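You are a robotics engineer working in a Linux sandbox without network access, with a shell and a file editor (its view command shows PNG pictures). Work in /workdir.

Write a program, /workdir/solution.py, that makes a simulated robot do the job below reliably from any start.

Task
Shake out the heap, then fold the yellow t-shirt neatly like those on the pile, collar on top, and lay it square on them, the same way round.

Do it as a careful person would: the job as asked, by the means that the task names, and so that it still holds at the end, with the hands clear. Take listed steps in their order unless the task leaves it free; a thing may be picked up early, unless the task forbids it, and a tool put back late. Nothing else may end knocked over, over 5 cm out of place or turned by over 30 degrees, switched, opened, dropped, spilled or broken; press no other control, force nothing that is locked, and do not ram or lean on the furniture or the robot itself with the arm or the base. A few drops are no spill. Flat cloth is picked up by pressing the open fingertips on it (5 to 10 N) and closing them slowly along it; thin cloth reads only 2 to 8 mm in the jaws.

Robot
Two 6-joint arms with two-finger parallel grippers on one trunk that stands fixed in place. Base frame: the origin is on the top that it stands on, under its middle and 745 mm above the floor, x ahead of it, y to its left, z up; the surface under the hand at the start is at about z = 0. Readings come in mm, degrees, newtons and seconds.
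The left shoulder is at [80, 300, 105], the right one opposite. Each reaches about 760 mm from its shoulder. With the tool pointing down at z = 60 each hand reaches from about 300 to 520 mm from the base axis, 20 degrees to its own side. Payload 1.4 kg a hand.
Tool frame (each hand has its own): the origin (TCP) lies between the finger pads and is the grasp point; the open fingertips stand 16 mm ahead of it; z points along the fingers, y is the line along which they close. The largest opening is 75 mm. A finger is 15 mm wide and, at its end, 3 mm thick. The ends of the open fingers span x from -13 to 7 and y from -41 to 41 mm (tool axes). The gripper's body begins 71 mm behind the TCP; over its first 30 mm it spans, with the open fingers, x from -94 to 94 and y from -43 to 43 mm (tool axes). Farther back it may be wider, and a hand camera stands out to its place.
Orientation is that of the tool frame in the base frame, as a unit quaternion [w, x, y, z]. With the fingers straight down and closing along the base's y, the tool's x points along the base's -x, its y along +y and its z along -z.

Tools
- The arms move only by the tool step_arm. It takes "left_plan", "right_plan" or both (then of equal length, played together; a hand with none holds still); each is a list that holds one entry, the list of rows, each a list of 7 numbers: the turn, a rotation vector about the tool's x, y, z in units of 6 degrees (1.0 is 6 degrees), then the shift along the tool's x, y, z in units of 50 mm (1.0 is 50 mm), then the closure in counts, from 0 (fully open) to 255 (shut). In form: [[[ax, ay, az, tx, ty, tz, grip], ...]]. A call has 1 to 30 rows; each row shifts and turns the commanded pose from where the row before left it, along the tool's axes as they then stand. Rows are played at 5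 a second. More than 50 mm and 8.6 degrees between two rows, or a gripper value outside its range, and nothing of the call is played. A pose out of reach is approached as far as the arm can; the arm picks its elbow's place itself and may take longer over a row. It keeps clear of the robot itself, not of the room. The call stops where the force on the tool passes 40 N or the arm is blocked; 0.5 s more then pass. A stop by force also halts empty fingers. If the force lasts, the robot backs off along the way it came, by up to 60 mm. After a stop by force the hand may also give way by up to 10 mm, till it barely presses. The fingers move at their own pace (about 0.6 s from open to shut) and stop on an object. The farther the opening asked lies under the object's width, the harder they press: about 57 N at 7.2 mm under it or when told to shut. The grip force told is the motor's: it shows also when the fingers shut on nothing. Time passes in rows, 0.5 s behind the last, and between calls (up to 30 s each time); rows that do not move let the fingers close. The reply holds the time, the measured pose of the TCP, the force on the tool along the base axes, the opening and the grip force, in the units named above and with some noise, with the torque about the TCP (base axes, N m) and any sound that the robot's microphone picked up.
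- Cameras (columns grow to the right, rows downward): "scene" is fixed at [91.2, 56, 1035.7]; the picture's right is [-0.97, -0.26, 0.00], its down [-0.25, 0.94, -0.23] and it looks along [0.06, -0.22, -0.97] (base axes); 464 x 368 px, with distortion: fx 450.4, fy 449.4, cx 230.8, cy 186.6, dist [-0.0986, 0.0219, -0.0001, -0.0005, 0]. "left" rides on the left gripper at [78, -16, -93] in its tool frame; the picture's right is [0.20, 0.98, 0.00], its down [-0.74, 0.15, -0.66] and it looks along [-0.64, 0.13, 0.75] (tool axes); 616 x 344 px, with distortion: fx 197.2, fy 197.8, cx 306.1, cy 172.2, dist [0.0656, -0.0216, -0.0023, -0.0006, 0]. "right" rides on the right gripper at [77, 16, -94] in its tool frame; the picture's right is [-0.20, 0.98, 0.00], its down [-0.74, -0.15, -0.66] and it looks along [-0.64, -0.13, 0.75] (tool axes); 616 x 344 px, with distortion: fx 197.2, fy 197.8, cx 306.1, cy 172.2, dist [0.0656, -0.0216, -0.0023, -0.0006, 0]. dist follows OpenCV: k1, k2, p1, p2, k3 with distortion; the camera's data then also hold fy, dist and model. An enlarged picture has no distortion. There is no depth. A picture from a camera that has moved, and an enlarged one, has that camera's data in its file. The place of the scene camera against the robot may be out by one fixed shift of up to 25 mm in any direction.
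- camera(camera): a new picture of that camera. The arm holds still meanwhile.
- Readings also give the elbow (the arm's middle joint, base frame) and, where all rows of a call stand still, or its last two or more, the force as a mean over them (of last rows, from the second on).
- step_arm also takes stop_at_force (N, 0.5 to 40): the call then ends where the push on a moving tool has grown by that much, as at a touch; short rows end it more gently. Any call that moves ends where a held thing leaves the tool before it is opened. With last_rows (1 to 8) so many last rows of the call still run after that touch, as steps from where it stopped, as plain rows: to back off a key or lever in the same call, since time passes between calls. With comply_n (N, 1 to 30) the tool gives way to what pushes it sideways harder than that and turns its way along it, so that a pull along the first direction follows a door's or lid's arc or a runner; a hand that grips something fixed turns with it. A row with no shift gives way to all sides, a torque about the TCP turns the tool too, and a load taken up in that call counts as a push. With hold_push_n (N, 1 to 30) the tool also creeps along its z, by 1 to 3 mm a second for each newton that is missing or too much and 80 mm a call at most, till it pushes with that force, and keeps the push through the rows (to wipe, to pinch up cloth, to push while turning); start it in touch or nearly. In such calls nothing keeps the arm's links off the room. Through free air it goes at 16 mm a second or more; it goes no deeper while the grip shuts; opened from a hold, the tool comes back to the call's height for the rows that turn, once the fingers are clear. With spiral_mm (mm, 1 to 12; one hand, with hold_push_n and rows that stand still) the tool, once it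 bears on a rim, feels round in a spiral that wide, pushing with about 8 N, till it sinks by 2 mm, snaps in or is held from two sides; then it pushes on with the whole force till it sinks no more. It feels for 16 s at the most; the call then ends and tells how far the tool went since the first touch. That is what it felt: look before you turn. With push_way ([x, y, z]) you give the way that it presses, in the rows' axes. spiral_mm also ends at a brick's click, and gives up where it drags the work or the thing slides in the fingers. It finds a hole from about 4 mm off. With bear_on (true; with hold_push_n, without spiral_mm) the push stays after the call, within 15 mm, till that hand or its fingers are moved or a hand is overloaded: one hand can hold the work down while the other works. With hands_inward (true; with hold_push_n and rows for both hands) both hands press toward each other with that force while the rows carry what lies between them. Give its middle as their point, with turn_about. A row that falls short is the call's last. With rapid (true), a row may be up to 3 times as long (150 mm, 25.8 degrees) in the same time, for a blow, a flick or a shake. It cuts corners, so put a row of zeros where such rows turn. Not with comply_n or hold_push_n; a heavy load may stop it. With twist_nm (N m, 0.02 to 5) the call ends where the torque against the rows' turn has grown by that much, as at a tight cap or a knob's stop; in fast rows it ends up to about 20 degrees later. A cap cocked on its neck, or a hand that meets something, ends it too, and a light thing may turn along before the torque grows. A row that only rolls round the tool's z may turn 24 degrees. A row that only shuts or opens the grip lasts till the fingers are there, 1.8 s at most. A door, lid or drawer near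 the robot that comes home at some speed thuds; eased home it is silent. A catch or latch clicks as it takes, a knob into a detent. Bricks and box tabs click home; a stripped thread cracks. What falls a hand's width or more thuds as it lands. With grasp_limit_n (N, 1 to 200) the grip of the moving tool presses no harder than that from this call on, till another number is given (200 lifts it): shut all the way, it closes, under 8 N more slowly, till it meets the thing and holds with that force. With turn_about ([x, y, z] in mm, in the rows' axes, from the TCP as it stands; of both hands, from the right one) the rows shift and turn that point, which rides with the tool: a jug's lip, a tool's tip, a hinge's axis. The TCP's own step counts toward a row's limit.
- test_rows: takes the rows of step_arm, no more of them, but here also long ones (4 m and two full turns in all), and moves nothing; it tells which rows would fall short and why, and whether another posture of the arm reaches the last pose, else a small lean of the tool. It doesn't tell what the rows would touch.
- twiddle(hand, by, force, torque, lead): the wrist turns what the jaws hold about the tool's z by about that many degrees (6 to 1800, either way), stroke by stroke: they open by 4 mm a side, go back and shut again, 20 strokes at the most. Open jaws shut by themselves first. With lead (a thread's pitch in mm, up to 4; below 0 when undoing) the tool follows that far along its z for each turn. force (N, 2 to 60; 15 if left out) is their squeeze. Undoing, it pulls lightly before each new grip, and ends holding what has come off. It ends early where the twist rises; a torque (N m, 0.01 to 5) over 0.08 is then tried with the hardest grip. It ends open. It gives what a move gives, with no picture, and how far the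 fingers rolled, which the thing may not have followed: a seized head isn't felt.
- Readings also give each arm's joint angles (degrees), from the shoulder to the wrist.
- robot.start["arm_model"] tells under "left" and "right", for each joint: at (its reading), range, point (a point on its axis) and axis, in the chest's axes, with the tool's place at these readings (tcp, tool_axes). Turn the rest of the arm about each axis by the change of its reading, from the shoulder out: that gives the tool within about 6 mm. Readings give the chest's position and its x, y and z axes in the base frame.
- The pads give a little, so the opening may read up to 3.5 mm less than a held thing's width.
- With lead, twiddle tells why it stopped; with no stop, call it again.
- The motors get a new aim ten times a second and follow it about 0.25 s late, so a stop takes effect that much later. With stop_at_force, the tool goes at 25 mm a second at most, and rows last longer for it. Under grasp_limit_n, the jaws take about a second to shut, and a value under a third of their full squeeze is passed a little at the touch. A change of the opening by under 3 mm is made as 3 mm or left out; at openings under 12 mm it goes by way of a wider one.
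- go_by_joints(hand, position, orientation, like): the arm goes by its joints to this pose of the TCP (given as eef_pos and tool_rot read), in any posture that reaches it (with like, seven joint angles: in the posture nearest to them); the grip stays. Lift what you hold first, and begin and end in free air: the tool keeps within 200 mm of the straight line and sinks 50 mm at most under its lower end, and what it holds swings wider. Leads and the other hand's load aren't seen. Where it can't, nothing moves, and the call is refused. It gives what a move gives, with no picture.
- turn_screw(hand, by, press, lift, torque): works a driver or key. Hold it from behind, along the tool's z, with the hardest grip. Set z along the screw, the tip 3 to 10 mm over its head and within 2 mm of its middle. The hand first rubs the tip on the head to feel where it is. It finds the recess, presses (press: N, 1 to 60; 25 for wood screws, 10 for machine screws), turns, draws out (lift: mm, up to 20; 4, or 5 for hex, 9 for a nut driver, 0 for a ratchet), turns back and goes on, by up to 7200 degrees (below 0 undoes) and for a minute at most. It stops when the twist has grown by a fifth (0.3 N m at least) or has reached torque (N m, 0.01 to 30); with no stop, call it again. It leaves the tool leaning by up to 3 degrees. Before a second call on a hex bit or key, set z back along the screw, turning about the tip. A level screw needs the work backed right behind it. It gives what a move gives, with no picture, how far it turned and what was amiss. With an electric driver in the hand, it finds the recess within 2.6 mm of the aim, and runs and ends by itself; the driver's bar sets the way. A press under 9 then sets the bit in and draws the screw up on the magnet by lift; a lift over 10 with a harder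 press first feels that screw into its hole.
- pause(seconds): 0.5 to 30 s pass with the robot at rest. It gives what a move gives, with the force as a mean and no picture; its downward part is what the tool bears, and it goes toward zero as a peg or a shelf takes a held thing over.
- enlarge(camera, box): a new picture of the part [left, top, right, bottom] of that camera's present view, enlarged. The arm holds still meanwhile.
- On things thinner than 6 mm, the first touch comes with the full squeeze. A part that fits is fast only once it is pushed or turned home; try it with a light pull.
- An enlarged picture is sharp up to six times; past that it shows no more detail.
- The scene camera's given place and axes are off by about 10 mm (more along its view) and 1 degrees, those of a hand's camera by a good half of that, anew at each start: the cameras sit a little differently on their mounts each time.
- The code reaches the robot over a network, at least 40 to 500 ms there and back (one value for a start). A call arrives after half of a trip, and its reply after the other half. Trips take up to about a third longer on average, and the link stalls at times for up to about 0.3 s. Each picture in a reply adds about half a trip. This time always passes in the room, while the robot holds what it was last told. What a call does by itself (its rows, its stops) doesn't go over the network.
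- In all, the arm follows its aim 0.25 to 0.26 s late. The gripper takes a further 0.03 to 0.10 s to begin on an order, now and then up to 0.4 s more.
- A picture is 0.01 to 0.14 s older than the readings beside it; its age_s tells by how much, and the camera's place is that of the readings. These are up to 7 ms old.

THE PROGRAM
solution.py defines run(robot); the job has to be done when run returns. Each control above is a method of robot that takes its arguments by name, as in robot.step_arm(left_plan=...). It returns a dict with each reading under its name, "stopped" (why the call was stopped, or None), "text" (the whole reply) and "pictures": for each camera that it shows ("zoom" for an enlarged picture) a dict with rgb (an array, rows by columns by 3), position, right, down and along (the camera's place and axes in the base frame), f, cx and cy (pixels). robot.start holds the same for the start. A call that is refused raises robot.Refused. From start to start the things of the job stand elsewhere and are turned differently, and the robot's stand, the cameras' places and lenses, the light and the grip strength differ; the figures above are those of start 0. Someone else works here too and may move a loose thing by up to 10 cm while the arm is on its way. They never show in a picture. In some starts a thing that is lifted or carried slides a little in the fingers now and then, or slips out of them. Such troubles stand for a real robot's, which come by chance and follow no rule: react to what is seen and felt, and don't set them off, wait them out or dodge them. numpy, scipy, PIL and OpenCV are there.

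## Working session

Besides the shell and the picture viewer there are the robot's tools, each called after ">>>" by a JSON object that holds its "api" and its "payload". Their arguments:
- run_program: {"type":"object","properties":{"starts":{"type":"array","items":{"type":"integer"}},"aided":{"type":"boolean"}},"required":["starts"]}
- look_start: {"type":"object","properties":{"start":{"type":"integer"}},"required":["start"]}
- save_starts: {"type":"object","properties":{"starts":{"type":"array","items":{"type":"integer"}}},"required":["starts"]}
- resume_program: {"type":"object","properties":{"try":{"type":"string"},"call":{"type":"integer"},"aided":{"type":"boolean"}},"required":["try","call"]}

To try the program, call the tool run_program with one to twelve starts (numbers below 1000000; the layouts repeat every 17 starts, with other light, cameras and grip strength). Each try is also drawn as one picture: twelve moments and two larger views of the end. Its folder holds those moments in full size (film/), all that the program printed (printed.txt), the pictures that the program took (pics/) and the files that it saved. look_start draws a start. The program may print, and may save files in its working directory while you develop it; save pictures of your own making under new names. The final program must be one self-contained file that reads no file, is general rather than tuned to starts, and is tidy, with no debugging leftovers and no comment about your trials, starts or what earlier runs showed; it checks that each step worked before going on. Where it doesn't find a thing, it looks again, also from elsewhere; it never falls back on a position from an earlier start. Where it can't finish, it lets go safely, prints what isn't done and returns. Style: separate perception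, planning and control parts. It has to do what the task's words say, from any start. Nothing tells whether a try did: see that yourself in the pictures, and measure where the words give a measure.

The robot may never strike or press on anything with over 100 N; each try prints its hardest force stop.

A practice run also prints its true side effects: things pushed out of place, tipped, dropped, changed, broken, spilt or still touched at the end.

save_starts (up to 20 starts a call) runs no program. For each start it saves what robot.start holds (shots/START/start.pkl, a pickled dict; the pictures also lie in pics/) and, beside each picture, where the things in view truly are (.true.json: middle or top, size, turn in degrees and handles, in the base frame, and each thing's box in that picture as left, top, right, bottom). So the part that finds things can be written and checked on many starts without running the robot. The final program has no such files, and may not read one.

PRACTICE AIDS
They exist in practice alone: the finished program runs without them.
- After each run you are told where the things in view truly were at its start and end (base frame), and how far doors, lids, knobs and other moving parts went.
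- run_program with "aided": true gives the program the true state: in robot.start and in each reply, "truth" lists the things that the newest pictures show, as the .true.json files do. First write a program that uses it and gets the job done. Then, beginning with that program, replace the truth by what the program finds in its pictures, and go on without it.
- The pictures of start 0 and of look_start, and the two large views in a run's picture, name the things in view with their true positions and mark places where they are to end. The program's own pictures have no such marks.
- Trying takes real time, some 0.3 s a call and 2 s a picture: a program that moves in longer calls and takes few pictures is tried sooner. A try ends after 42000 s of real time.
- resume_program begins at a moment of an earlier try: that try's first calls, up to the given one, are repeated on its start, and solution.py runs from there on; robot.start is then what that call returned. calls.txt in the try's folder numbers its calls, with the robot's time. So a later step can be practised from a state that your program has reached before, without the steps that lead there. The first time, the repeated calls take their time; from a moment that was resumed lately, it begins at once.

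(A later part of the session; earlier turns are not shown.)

```bash
cd /workdir; cat src/b_sight.py src/d_calib.py
```

```text
from a_head import *
# =============================================================================
# Perception: cameras and the map of the table
# =============================================================================


class View:
    """A picture with its camera, whose place is corrected by a turn and a shift."""

    def __init__(self, picture, turn=np.eye(3), shift=np.zeros(3)):
        self.rgb = np.ascontiguousarray(picture["rgb"])
        self.position = turn @ picture["position"] + shift
        self.axes = np.array([picture["right"], picture["down"], picture["along"]]) @ turn.T
        self.focal = np.array([picture["f"], picture.get("fy", picture["f"])])
        self.centre = np.array([picture["cx"], picture["cy"]])
        self.dist = np.array(picture.get("dist", np.zeros(5)), float)
        self.size = np.array(self.rgb.shape[1::-1])
        self.fingertips = None

    def pixels(self, points):
        """Where points show in the picture; those that the camera cannot see lie far outside it."""
        x, y, z = np.moveaxis((np.asarray(points) - self.position) @ self.axes.T, -1, 0)
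        x, y = x / np.maximum(z, 1.0), y / np.maximum(z, 1.0)
        k1, k2, p1, p2, k3 = self.dist
        r2 = x * x + y * y
        scale = 1 + r2 * (k1 + r2 * (k2 + r2 * k3))
        bent = np.stack([x * scale + 2 * p1 * x * y + p2 * (r2 + 2 * x * x),
                         y * scale + 2 * p2 * x * y + p1 * (r2 + 2 * y * y)], -1)
        return np.where(((r2 < 3.2) & (z > 1))[..., None], bent * self.focal + self.centre, -1000.0)

    def clear(self, pixels, margin=0.0):
        """Which pixels lie within the picture, and not on the fingers of the hand that took it."""
        within = ((pixels >= margin) & (pixels <= self.size - 1 - margin)).all(-1)
        if self.fingertips is None:
            return within
        aside, below = np.moveaxis(pixels[..., None, :] - self.fingertips, -1, 0)
        return within & ~((below > -8).any(-1) & (aside * [-1, 1] < 10 + 1.1 * np.maximum(below, 0)).all(-1))

    def shows(self, points, margin=0.0):
        return self.clear(self.pixels(points), margin)

    def rays(self, pixels):
        flat = (np.asarray(pixels, float).reshape(-1, 1, 2) - self.centre) / self.focal
        flat = cv2.undistortPoints(flat, np.eye(3), self.dist).reshape(-1, 2)
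        return flat @ self.axes[:2] + self.axes[2]

    def sample(self, points):
        return cv2.remap(self.rgb, self.pixels(points).astype(np.float32), None, cv2.INTER_LINEAR, borderMode=cv2.BORDER_REPLICATE)


def hue_mask(rgb, hues, saturation, value=45):
    h, s, v = np.moveaxis(cv2.cvtColor(rgb.astype(np.float32), cv2.COLOR_RGB2HSV), -1, 0)
    return ((h - hues[0]) % 360 < (hues[1] - hues[0]) % 360) & (s > saturation) & (v > value)


def yellow(rgb):
    """The yellow cloth; the hue that parts it from wood follows the picture's colour cast, and glare washes it out."""
    plain = rgb[hue_mask(rgb, (38, 72), 0.47) & (rgb.max(-1) < 252)]
    hue = np.median(cv2.cvtColor(plain[None].astype(np.float32), cv2.COLOR_RGB2HSV)[0, :, 0]) if len(plain) else 47.0
    cloth = hue_mask(rgb, (hue - 7, 80), 0.27)
    saturation = np.median(1 - rgb[cloth].min(-1) / rgb[cloth].max(-1)) if cloth.any() else 1.0
    return cloth | hue_mask(rgb, (max(hue, 50) + 3, 80), saturation - 0.31, 245)


def pink(rgb):
    red, green, blue = np.moveaxis(rgb / np.maximum(rgb.max(-1, keepdims=True), 1).astype(np.float32), -1, 0)
    least = np.interp(rgb.max(-1), [60, 110, 244, 253], [0.6, 0.2, 0.085, 0.025])
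    return (red + blue - 2 * green > least) & (blue > green - 0.02)


MAP_ORIGIN, MAP_SHAPE = np.array([-140.0, -900.0]), (840, 1800)


def at_height(points, z):
    return np.insert(np.asarray(points, float), 2, z, axis=-1)


def lookup(image, points):
    """The values of a map of the table at these points."""
    cells = np.clip(np.round(np.asarray(points)[..., :2] - MAP_ORIGIN), 0, np.subtract(MAP_SHAPE, 1)).astype(int)
    return image[cells[..., 0], cells[..., 1]]


def disk(radius):
    return cv2.getStructuringElement(cv2.MORPH_ELLIPSE, (2 * radius + 1, 2 * radius + 1))


def largest_patch(mask):
    labels, count = ndimage.label(mask)
    return labels == np.bincount(labels.ravel())[1:].argmax() + 1 if count else np.zeros(mask.shape, bool)


def depth_within(mask):
    return cv2.distanceTransform(mask.astype(np.uint8), cv2.DIST_L2, 5)


def without_specks(mask):
    return cv2.morphologyEx(mask.astype(np.uint8), cv2.MORPH_OPEN, disk(2)) > 0


class TableMap:
    """The level z from above, one cell a mm, put together from one camera's views; later views cover earlier ones."""

    def __init__(self, views, z=4.0):
        points = at_height(np.moveaxis(np.indices(MAP_SHAPE), 0, -1) + MAP_ORIGIN, z)
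        self.z, self.rgb, self.seen = z, np.zeros(MAP_SHAPE + (3,), np.uint8), np.zeros(MAP_SHAPE, bool)
        for view in views:
            rows, columns = np.nonzero(view.shows(points[::12, ::12], -12))
            if len(rows):
                part = np.s_[12 * rows.min():12 * rows.max() + 12, 12 * columns.min():12 * columns.max() + 12]
                shown = view.shows(points[part], 1)
                self.rgb[part][shown], self.seen[part][shown] = view.sample(points[part])[shown], True

    def masks(self, colour):
        """What is seen, what is cloth of that colour, and what is blue like the flower printed on it."""
        smooth = cv2.GaussianBlur(self.rgb, (0, 0), 1.0)
        fabric = without_specks(colour(smooth))
        petals = without_specks(hue_mask(smooth, (205, 265), 0.33, 60)) & (depth_within(~fabric) < 45)
        return np.array([self.seen, fabric | petals, without_specks(hue_mask(smooth, (200, 262), 0.2, 60))])


class Patch:
    """The largest patch of a mask on the map: its outline, and how far inside it each cell lies."""

    def __init__(self, mask, seen, name):
        mask = largest_patch(cv2.morphologyEx((mask & seen).astype(np.uint8), cv2.MORPH_CLOSE, disk(2)))
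        if mask.sum() < 1500:
            raise Setback(f"the {name} is not in view")
        contour = max(cv2.findContours(mask.astype(np.uint8), cv2.RETR_EXTERNAL, cv2.CHAIN_APPROX_NONE)[0], key=len)
        self.mask = cv2.fillPoly(np.zeros(MAP_SHAPE, np.uint8), [contour], 1) > 0
        self.seen = depth_within(seen) > 4
        self.outline = contour[:, 0, ::-1] + MAP_ORIGIN
        self.area = float(self.mask.sum())
        self.centre = np.argwhere(self.mask).mean(0) + MAP_ORIGIN
        self.inside = depth_within(self.mask) - depth_within(~self.mask)

    def tips(self, radius):
        """Corners of the outline as (point, outward direction, share of their surroundings that is covered)."""
        around = np.argwhere(disk(radius))[::3] - radius
        covered = lookup(self.mask, self.outline[:, None] + around)
        share = ndimage.gaussian_filter1d(covered.mean(1), 2, mode="wrap")
        hidden = ndimage.maximum_filter1d(~lookup(self.seen, self.outline), radius, mode="wrap")
        sharpest = np.flatnonzero((share == ndimage.minimum_filter1d(share, 45, mode="wrap")) & (share < 0.44) & ~hidden)
        return [(self.outline[k], -unit(around[covered[k]].mean(0)), share[k]) for k in sorted(sharpest, key=share.item)]

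    def edge(self, point, outward, breadth=6.0, reach=60.0):
        """Where the outline lies farthest out near a point; the point itself if that is out of view."""
        along, across = turned(self.outline - point, -bearing(outward)).T
        near = np.flatnonzero((abs(along) < reach) & (abs(across) < breadth))
        if not len(near):
            return point
        found = self.outline[near[along[near] > along[near].max() - 3]].mean(0)
        return found if lookup(self.seen, found) else point


class Cloth(Patch):
    """A shirt of the given colour, and the middle of its print if that shows; later maps fill the gaps of earlier ones."""

    def __init__(self, maps, colour=yellow):
        masks = maps[0].masks(colour)
        self.z, self.rgb = maps[0].z, maps[0].rgb.copy()
        for more in maps[1:]:
            gaps = (depth_within(masks[0]) < 4) & more.seen
            self.rgb[gaps] = more.rgb[gaps]
            masks = np.where(gaps, more.masks(colour), masks)
        seen, fabric, blue = masks
        super().__init__(fabric, seen, colour.__name__ + " shirt")
        petals = np.argwhere(largest_patch(blue & self.mask))
        self.flower = petals.mean(0) + MAP_ORIGIN if len(petals) > 1500 else None

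    def has_left(self, view):
        """Whether a newer view shows the yellow shirt reaching well beyond this outline."""
        table = TableMap([view], self.z)
        fabric, brightness = table.masks(yellow)[1], table.rgb.max(-1)
        fabric &= brightness > 0.5 * np.median(brightness[fabric | (self.inside > 15)])
        shirt = ndimage.binary_propagation(self.inside > 15, mask=fabric)
        return (shirt & (self.inside < -12) & self.seen).sum() > 1500
from b_sight import *
from c_reach import *
# =============================================================================
# Perception: calibration of the arms and the scene camera
# =============================================================================

SHUT_FINGERS = np.array([(x, side * y, z) for side in (-1, 1) for x, y, z in
                         ((7, 2.0, 16), (-5, 2.0, 16), (7, 10.0, -14), (-35, 3.0, -14))])
OPEN_FINGERS = np.array([[7.0, -39.0, 16.0], [7.0, 39.0, 16.0]])


def find_fingertips(zoom, tcp, axes):
    """The pixel where the shut fingers end, found by their sharp outline near the expected place, or None."""
    expected = zoom.pixels(tcp + FINGERTIP * axes[:, 2])
    corners = zoom.pixels(tcp + SHUT_FINGERS @ axes.T) - expected
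    hull = cv2.convexHull(corners.astype(np.float32), returnPoints=False).ravel()
    light = np.log(zoom.rgb.max(-1).astype(np.float32) + 10)
    slope = np.stack(np.gradient(cv2.GaussianBlur(light, (0, 0), 1.3) - cv2.GaussianBlur(light, (0, 0), 4.0))[::-1], -1)
    edges = []
    for ends in zip(hull, np.roll(hull, -1)):
        front, rear = sorted(ends, key=lambda k: -SHUT_FINGERS[k, 2])
        edge = corners[rear] - corners[front]
        if SHUT_FINGERS[front, 2] > 0 and np.linalg.norm(edge) > 8:
            outward = turned(unit(edge), 90)
            outward *= np.sign(outward @ (corners[front] - corners.mean(0)))
            rise = np.pad(np.tanh(slope @ outward / 0.04), 250)
            lines = [250 + np.linspace(corners[front], corners[front] + turned(edge, swing), 12)[1:-1]
                     for swing in range(-9, 10, 3)]
            edges.append(np.max([np.mean([rise[v:v + zoom.size[1], u:u + zoom.size[0]] for u, v in line.round().astype(int)], 0)
                                 for line in lines], 0))
    score = np.mean(edges, 0) + np.min(edges, 0)
    distance = np.linalg.norm(np.stack(np.indices(score.shape)[::-1], -1) - expected, axis=-1)
    score[distance > 75 * zoom.focal[0] / np.linalg.norm(tcp - zoom.position)] = 0
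    return np.array(np.unravel_index(score.argmax(), score.shape)[::-1], float) if score.max() > 1.05 else None


def find_own_fingertips(views):
    """The pixels where the open fingers end in their hand's pictures, in which they alone stay in place."""
    light = np.mean([np.log(cv2.GaussianBlur(view.rgb.max(-1).astype(np.float32), (0, 0), 0.7) + 10) for view in views], 0)
    shade, pixels = light - ndimage.grey_closing(light, (1, 41)), []
    for u, v in views[0].pixels(OPEN_FINGERS).round().astype(int) - [40, 38]:
        window = shade[v:v + 85, u:u + 80]
        finger = largest_patch(window < np.percentile(window, 3) / 2)
        top = (finger.sum(1) >= 2).argmax()
        pixels.append([u + np.flatnonzero(finger[top]).mean(), v + top - 0.5])
    return np.array(pixels)


def find_edges(view, points, outward):
    """Pixels on the shirt's edge near where these points of it should show, and which of them were clearly found."""
    expected = view.pixels(points)
    across = view.pixels(points + np.cross(outward, [0, 0, 1])) - expected
    across = turned(across, 90) / np.maximum(np.linalg.norm(across, axis=1, keepdims=True), 1e-6)
    across *= np.sign(dot(across, view.pixels(points + outward) - expected))[:, None]
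    lines = (expected[:, None] + np.arange(-26, 26.5, 0.5)[:, None] * across[:, None]).astype(np.float32)
    rgb = cv2.remap(cv2.GaussianBlur(view.rgb, (0, 0), 0.8), lines, None, cv2.INTER_LINEAR).astype(float)
    tint = (rgb[..., :2].min(-1) - rgb[..., 2]) / (rgb.max(-1) + 20)
    rows, at = np.arange(len(points)), ndimage.gaussian_filter1d(tint, 2.5, axis=1, order=1)[:, 8:-8].argmin(1) + 8
    pixels = lines[rows, at]
    sharp = tint[rows, at + 8] < np.minimum(tint[rows, at - 8] - 0.12, 0.22)
    return pixels, sharp & view.clear(pixels, 5) & view.shows(points)


def rotation(degrees):
    return cv2.Rodrigues(np.radians(degrees))[0]


def tempered(misses):
    """Misses scaled so that gross ones count for little."""
    return np.sign(misses) * 2 * np.sqrt(np.log1p(np.square(misses) / 4))


class Calibration:
    """The joints' offsets and the cameras' true places, fitted to all that has been seen and felt so far."""
    SPREAD = np.array([1.5, 1.5, 1.5, 2.5, 2.5, 3.0] * 2 + ([0.6] * 3 + [6.0] * 3) * 2 + [1.0] * 3 + [18.0] * 3 + [2.0])

    def __init__(self, scene):
        self.eye = scene.position
        self.evidence = {hand: [] for hand in SIDE}
        self.adopt(np.zeros(self.SPREAD.size))

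    def adopt(self, values):
        *parts, self.give = values * self.SPREAD
        self.values, parts = values, np.reshape(parts, (5, 6))
        self.offsets = dict(zip(SIDE, np.radians(parts[:2])))
        self.mounts = {hand: (rotation(part[:3]), part[3:]) for hand, part in zip(SIDE, parts[2:4])}
        self.scene_turn, self.true_eye = rotation(parts[4, :3]), self.eye + parts[4, 3:]

    def scene_view(self, picture):
        return View(picture, self.scene_turn, self.true_eye - self.scene_turn @ self.eye)

    def hand_view(self, picture, hand, tool, opening=OPEN):
        (tcp, axes), (turn, shift) = offset_tool(hand, *tool, self.offsets[hand]), self.mounts[hand]
        turn = axes @ turn @ tool[1].T
        view = View(picture, turn, tcp + axes @ shift - turn @ tool[0])
        view.fingertips = view.pixels(tcp + OPEN_FINGERS * [1, opening / OPEN, 1] @ axes.T)
        return view

    def add_sighting(self, hand, tool, ray):
        """The scene camera saw the shut fingertips along this ray."""
        ray = unit(ray) @ self.scene_turn
        self.evidence[hand].append((tool, lambda tcp, axes: tempered(
            np.cross(tcp + FINGERTIP * axes[:, 2] - self.true_eye, self.scene_turn @ ray) / 2.5)))

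    def add_touch(self, hand, tool):
        """The shut fingertips were on the table, but for the arm's give."""
        self.evidence[hand].append((tool, lambda tcp, axes: tempered(
            tcp[2:] + FINGERTIP * axes[2, 2] - np.hypot(5.5 * axes[2, 0], 2.5 * axes[2, 1]) + self.give)))

    def on_cloth(self, scene_rays):
        """Where rays of the scene camera, in its uncorrected axes, meet the cloth on the table."""
< truncated lines 289-354 >
```

```bash
cd /workdir; sed -n 270,320p src/i_plans.py
```

```text
    for hands in itertools.permutations(SIDE, len(moves)):
        grips, courses = (dict(zip(hands, part)) for part in zip(*moves))
        for found in pinches(cell, now, grips):
            for cost, closed in found[:21:20]:
                choices = {hand: landings(cell, hand, grips[hand], closed[hand], courses[hand]) for hand in hands}
                options += [(cost + more, grips, courses, closed, end) for more, end in cell.matches(choices, now)[:1]]
    for cost, grips, courses, closed, end in sorted(options, key=lambda option: option[0])[:4]:
        keys = {hand: along_course(hand, closed[hand], end[hand], courses[hand]) for hand in grips}
        paths = cell.rows({**now, **closed}, keys, [-1], pace, 15)
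        cell.last_cost = cost  # DEV
        if paths:
            yield grips, closed, paths, courses


# =============================================================================
# Planning: holding the shirt up and laying it out
# =============================================================================

HANG_HEIGHT = 455.0


class Lay(NamedTuple):
    """How cloth that hangs `length` from the hands is laid out; y and slant count towards the pile's side."""
    length: float
    x: float
    y: float
    stroke: float
    slant: float = 0.0
    shakes: int = 0
    sweep: float = 50.0
    pace: float = 55.0
    widest: float = 0.0


BY_CUFFS = Lay(280, 220, 20, stroke=120, shakes=2, pace=70, widest=490)
BY_HEM = Lay(400, 175, 0, stroke=170, slant=5.0)
BY_FLANK = Lay(330, 200, 10, stroke=170)
BY_FOLD_LINE = Lay(222, 243, 8, stroke=150, sweep=180)
BY_FOLD = Lay(200, 248, 10, stroke=170, sweep=190)


def holding(hand, xy, z, spin, under_shelf):
    """A pose for holding cloth: the higher and farther out it is, the more the tool leans."""
    heading, radius = bearing(xy - foot(hand)), np.linalg.norm(xy - foot(hand))
    lean = np.interp(z, [0, 140, 330, 460], [np.interp(radius, [160, 280, 520, 650], [-12, 16, 16, 45]), 45, 85, 100])
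    if under_shelf:
        heading = np.interp(z, [200, 400], [heading, SIDE[hand] * np.interp(xy[1] * SIDE[hand], [-50, 120], [-15, 20])])
    roll = np.interp(z, [100, 350], [100, 70 if under_shelf else 103])
    return on_tips([*xy, z, heading + np.clip(spin - heading, -roll, roll), *(lean * direction(heading))])
```

```bash
cd /workdir/tmp; cat r3.py; cat dry.sh; cat fake.py; cat r8.py; cat p7.py; cat q1.py
```

```text
from lm import *
from i_plans import *
import re
now={h:park_pose(h) for h in SIDE}
for run,s in (('037',167),('037',169)):
    d=f'/workdir/runs/{run}_start{s}'; M=stream(d+'/maps.pkl'); m=[m for m in M if m[0][8:-4]=='cuff'][1]
    st=[k for k in stream(d+'/keep.pkl') if k[1]=='state'][0]
    C=Cell(); C.open_side=side_of(s); C.offsets=st[2]
    c=Cloth([load(d+'/'+m[0])]); F=find_skirt(c,Frame([480,45],180)); print(s,F.origin,F.heading,{h:np.degrees(o) for h,o in C.offsets.items()})
    for slack in ((9,-27),(54,-63)):
        G=hem_grips(c,F,slack); print(slack,{h:g.point for h,g in G.items()})
        for h,g in G.items(): print(' ',h,[(round(sp),len(g.choices(C,h,sp)[0])) for sp in g.spins(h)])
        P=pinches(C,now,G); print('  pinches',[len(p) for p in P])
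        W=list(lifts(C,now,G,0)); print('  lifts',len(W))
        for w in W[:3]:
            try: approach(C,now,{h:g.closing(w[1][h])[0] for h,g in G.items()}); print('   ok')
            except NoWay as e: print('   ',e)
    G=hem_grips(c,F,(9,-27)); 
    orig=C.rows; n=[0]
    def rows(now,keys,firm,pace,tp):
        r=orig(now,keys,firm,pace,tp)
        if r is None and n[0]<4:
            n[0]+=1; p,marks,st=C.plan(now,keys,firm,16.); print('strain',round(st,2),marks); explain(C,now,p,2)
        return r
    C.rows=rows; list(lifts(C,now,G,0)); break
cd /workdir; a=("$@"); n=$(( (${#a[@]}+1)/2 )); (python tmp/fake.py ${a[@]:0:n} > tmp/o1.txt 2>&1 & python tmp/fake.py ${a[@]:n} > tmp/o2.txt 2>&1; wait); cat tmp/o1.txt tmp/o2.txt | cut -c1-330
for s in "$@"; do grep -v "lies folded\|^ *$" tmp/f_start$s/out.txt | sed "s/^/$s /" | cut -c1-200; done
import sys,os,pickle,json,time,importlib.util,numpy as np
from scipy.spatial.transform import Rotation
class Fake:
    class Refused(Exception): pass
    def __init__(s,n):
        n=n if os.path.exists(f'/workdir/shots/{n}') else n%17
        s.start=pickle.load(open(f'/workdir/shots/{n}/start.pkl','rb')); s.start['truth']=json.load(open(f'/workdir/shots/{n}/pics/000_scene.true.json'))['things']; s.r=dict(s.start); s.r['text']=''
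    def step_arm(s,rapid=False,**kw):
        s.r=dict(s.r); s.r['pictures']={}; s.r['stopped']=None
        for h in ('left','right'):
            if h+'_plan' not in kw: continue
            p=np.array(s.r[h+'_eef_pos']);R=Rotation.from_quat(s.r[h+'_tool_rot'],scalar_first=True); rows=np.array(kw[h+'_plan'][0]); assert len(rows)<=30
            for w in rows:
                assert np.linalg.norm(w[:3])*6<=8.6*(3 if rapid else 1) and np.linalg.norm(w[3:6])<=(3 if rapid else 1),w
                p=p+R.apply(w[3:6]*50);R=R*Rotation.from_rotvec(w[:3]*6,degrees=True)
            if 'stop_at_force' in kw and (p+R.apply([0,0,16]))[2]<0: p[2]-=(p+R.apply([0,0,16]))[2]-1; s.r['stopped']='stopped in row 3'
            s.r[h+'_eef_pos']=p.tolist();s.r[h+'_tool_rot']=R.as_quat(scalar_first=True).tolist();s.r[h+'_finger_gap']=max(5,round(75*(1-w[6]/255),1))
            s.r[h+'_contact_force']=[0,0,max(0,3*(-(p+R.apply([0,0,16]))[2]))]
        s.r['time_s']=round(s.r['time_s']+0.6+0.2*len(rows),1); return s.r
    def go_by_joints(s,**k): return s.r
    def pause(s,seconds): return s.r
    def camera(s,camera): return dict(text='',stopped=None,truth=s.start['truth'],pictures={camera:s.start['pictures'][camera]})
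    def enlarge(s,camera,box): return dict(text='',stopped=None,truth=s.start['truth'],pictures={'zoom':s.start['pictures'][camera]})
if __name__=='__main__':
    sp=importlib.util.spec_from_file_location('sol','/workdir/solution.py');m=importlib.util.module_from_spec(sp);sp.loader.exec_module(m)
    for n in map(int,sys.argv[1:]):
        d=f'/workdir/tmp/f_start{n}';os.system('rm -rf '+d);os.makedirs(d,exist_ok=True);os.chdir(d);f=Fake(n);t=time.time()
        so=sys.stdout;sys.stdout=open('out.txt','w');m.run(f);sys.stdout=so
        L=open('log.txt').read(); print(n,'sim',f.r['time_s'],'cpu',round(time.time()-t,1),[l.strip()[:110] for l in L.strip().split('\n') if 'solution.py' in l or 'Error' in l or 'etback' in l])
from lm import *
R=pickle.load(open('heaps.pkl','rb'))
for s,tips,t70,cu,c,neck in sorted(R,key=lambda r:(r[0]%17,r[0])):
    sharp=[t for t in tips[:max(sum(sh<0.345 for _,_,sh in tips),2)]]
    o=''
    for k in (0,.3,.4,.5,.7):
        best={True:0,False:0}
        for a,b in itertools.combinations(sharp,2):
            w=a[0]-b[0]; good=bool(cdist(cu,[a[0],b[0]]).min(1).max()<62); best[good]=max(best[good],abs(w[1])+k*np.linalg.norm(w))
        o+=' %4.0f'%(best[True]-best[False])
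    print(s%17,s,'cuff line %4.0f'%wrap(bearing(cu[0]-cu[1])-90,180),o,' t70:',' '.join('%.2f%s'%(sh,'*' if cdist([p],cu).min()<62 else 'N' if np.linalg.norm(p-neck)<60 else '') for p,_,sh in t70))
# p7.py RUNS : tops of resumed tries in the pile's frame
from lm import *
sc=1.3; ims=[]
def frame_of(line,shape):
    a,b=shape-shape.mean(0),line-line.mean(0); ang=np.degrees(np.arctan2((a[:,0]*b[:,1]-a[:,1]*b[:,0]).sum(),(a*b).sum())); return Frame(line.mean(0),ang,shape.mean(0))
for run in sys.argv[1].split(','):
  for d in sorted(glob.glob(f'/workdir/runs/{run}_start*'),key=lambda r:(side_of(int(r.split('start')[-1])),int(r.split('start')[-1]))):
    s=int(d.split('start')[-1])
    try: Tp=[m for m in stream(d+'/maps.pkl') if m[0][8:-4]=='top']
    except FileNotFoundError: continue
    for f,_,lines,truth in Tp:
        F=frame_of(lines[1],PILED); t=load(d+'/'+f); U,W=np.meshgrid(np.arange(475,170,-1/sc),np.arange(135,-135,-1/sc),indexing='ij')
        P=(F.place(np.stack([U,W],-1))-MAP_ORIGIN).astype(np.float32); im=cv2.remap(t.rgb[...,::-1].copy(),P[...,1],P[...,0],cv2.INTER_CUBIC)
        px=lambda q:(int((135-q[1])*sc),int((475-q[0])*sc)); cv2.rectangle(im,px((438,94.5)),px((209,-94.5)),(0,0,255),1)
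        o=F.local(lines[0]); lo,hi=o.min(0),o.max(0)
        cv2.putText(im,f'{run} {s} {"LR"[side_of(s)<0]} {hi[0]-lo[0]:.0f}x{hi[1]-lo[1]:.0f}',(3,13),0,.5,(0,0,0),1); ims.append(im)
        print(run,s,'LR'[side_of(s)<0],'fold %3.0f collar %3.0f right %3.0f left %3.0f'%(209-lo[0],hi[0]-438,-lo[1]-94.5,hi[1]-94.5),'size',(hi-lo).round())
n=min(len(ims),6 if len(ims)>10 else 5)
while len(ims)%n: ims.append(ims[0]*0)
cv2.imwrite('a.png',np.vstack([np.hstack(ims[i:i+n]) for i in range(0,len(ims),n)]))
# q1.py RUN starts(s or s:k for the k-th top) : strip, packet (mirrored), held, top; collar up
from lm import *
sc=float(sys.argv[3]) if len(sys.argv)>3 else 1.1; rows=[]
def cut(d,f,F,mirror,label,pts=(),u0=170):
    t=load(d+'/'+f); U,W=np.meshgrid(np.arange(470,u0,-1/sc),np.arange(135,-135,-1/sc)*(-1 if mirror else 1),indexing='ij')
    P=(F.place(np.stack([U,W],-1))-MAP_ORIGIN).astype(np.float32); im=cv2.remap(t.rgb[...,::-1].copy(),P[...,1],P[...,0],cv2.INTER_CUBIC)
    px=lambda q:(int((135-q[1]*(-1 if mirror else 1))*sc),int((470-q[0])*sc))
    for v in (94.5,-94.5): cv2.line(im,px((470,v)),px((u0,v)),(0,0,255),1)
    for q,n in zip(pts,'hiABN'): cv2.putText(im,n,tuple(np.add(px(F.local(np.array(q[:2]))),(-4,4)).tolist()),0,.5,(160,0,0),1)
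    cv2.putText(im,label,(3,13),0,.5,(0,0,0),1); return im
def frame_of(line,shape):
    a,b=shape-shape.mean(0),line-line.mean(0); ang=np.degrees(np.arctan2((a[:,0]*b[:,1]-a[:,1]*b[:,0]).sum(),(a*b).sum())); return Frame(line.mean(0),ang,shape.mean(0))
for s in sys.argv[2].split(','):
    s,k=(s+':0').split(':')[:2]; run=sys.argv[1]
    if '/' in s: run,s=s.split('/')
    d=f'/workdir/runs/{run}_start{s}'; M=stream(d+'/maps.pkl'); M=M[:[i for i,m in enumerate(M) if m[0][8:-4]=='top'][int(k)]+1]; last=lambda *n:[m for m in M if m[0][8:-4] in n][-1]
    Y=lambda m:(lambda y:y['own_corners']+[y['neck']])([t for t in m[3] if 'yellow' in t['name']][0]) if m[3] else ()
    h,tp,st=last('half'),last('top'),last('side','tuck'); c=Cloth([load(d+'/'+h[0])])
    Fh=max((match(c,FOLDED,Frame(c.centre,a,FOLDED_MIDDLE),20,20) for a in (0,-90)),key=lambda r:r[1]*(abs(wrap(r[0].heading+(90 if side_of(int(s))>0 else 0)))<30))[0]; Fp=frame_of(tp[2][1],PILED)
    rows.append(np.vstack([cut(d,st[0],Fh,True,s+' strip (mirrored)',Y(st),-25),cut(d,h[0],Fh,True,'packet (mirrored)',Y(h)),cut(d,last('p5')[0],Fp,False,'held'),cut(d,tp[0],Fp,False,'top',Y(tp))]))
cv2.imwrite('a.png',np.hstack(rows))
```

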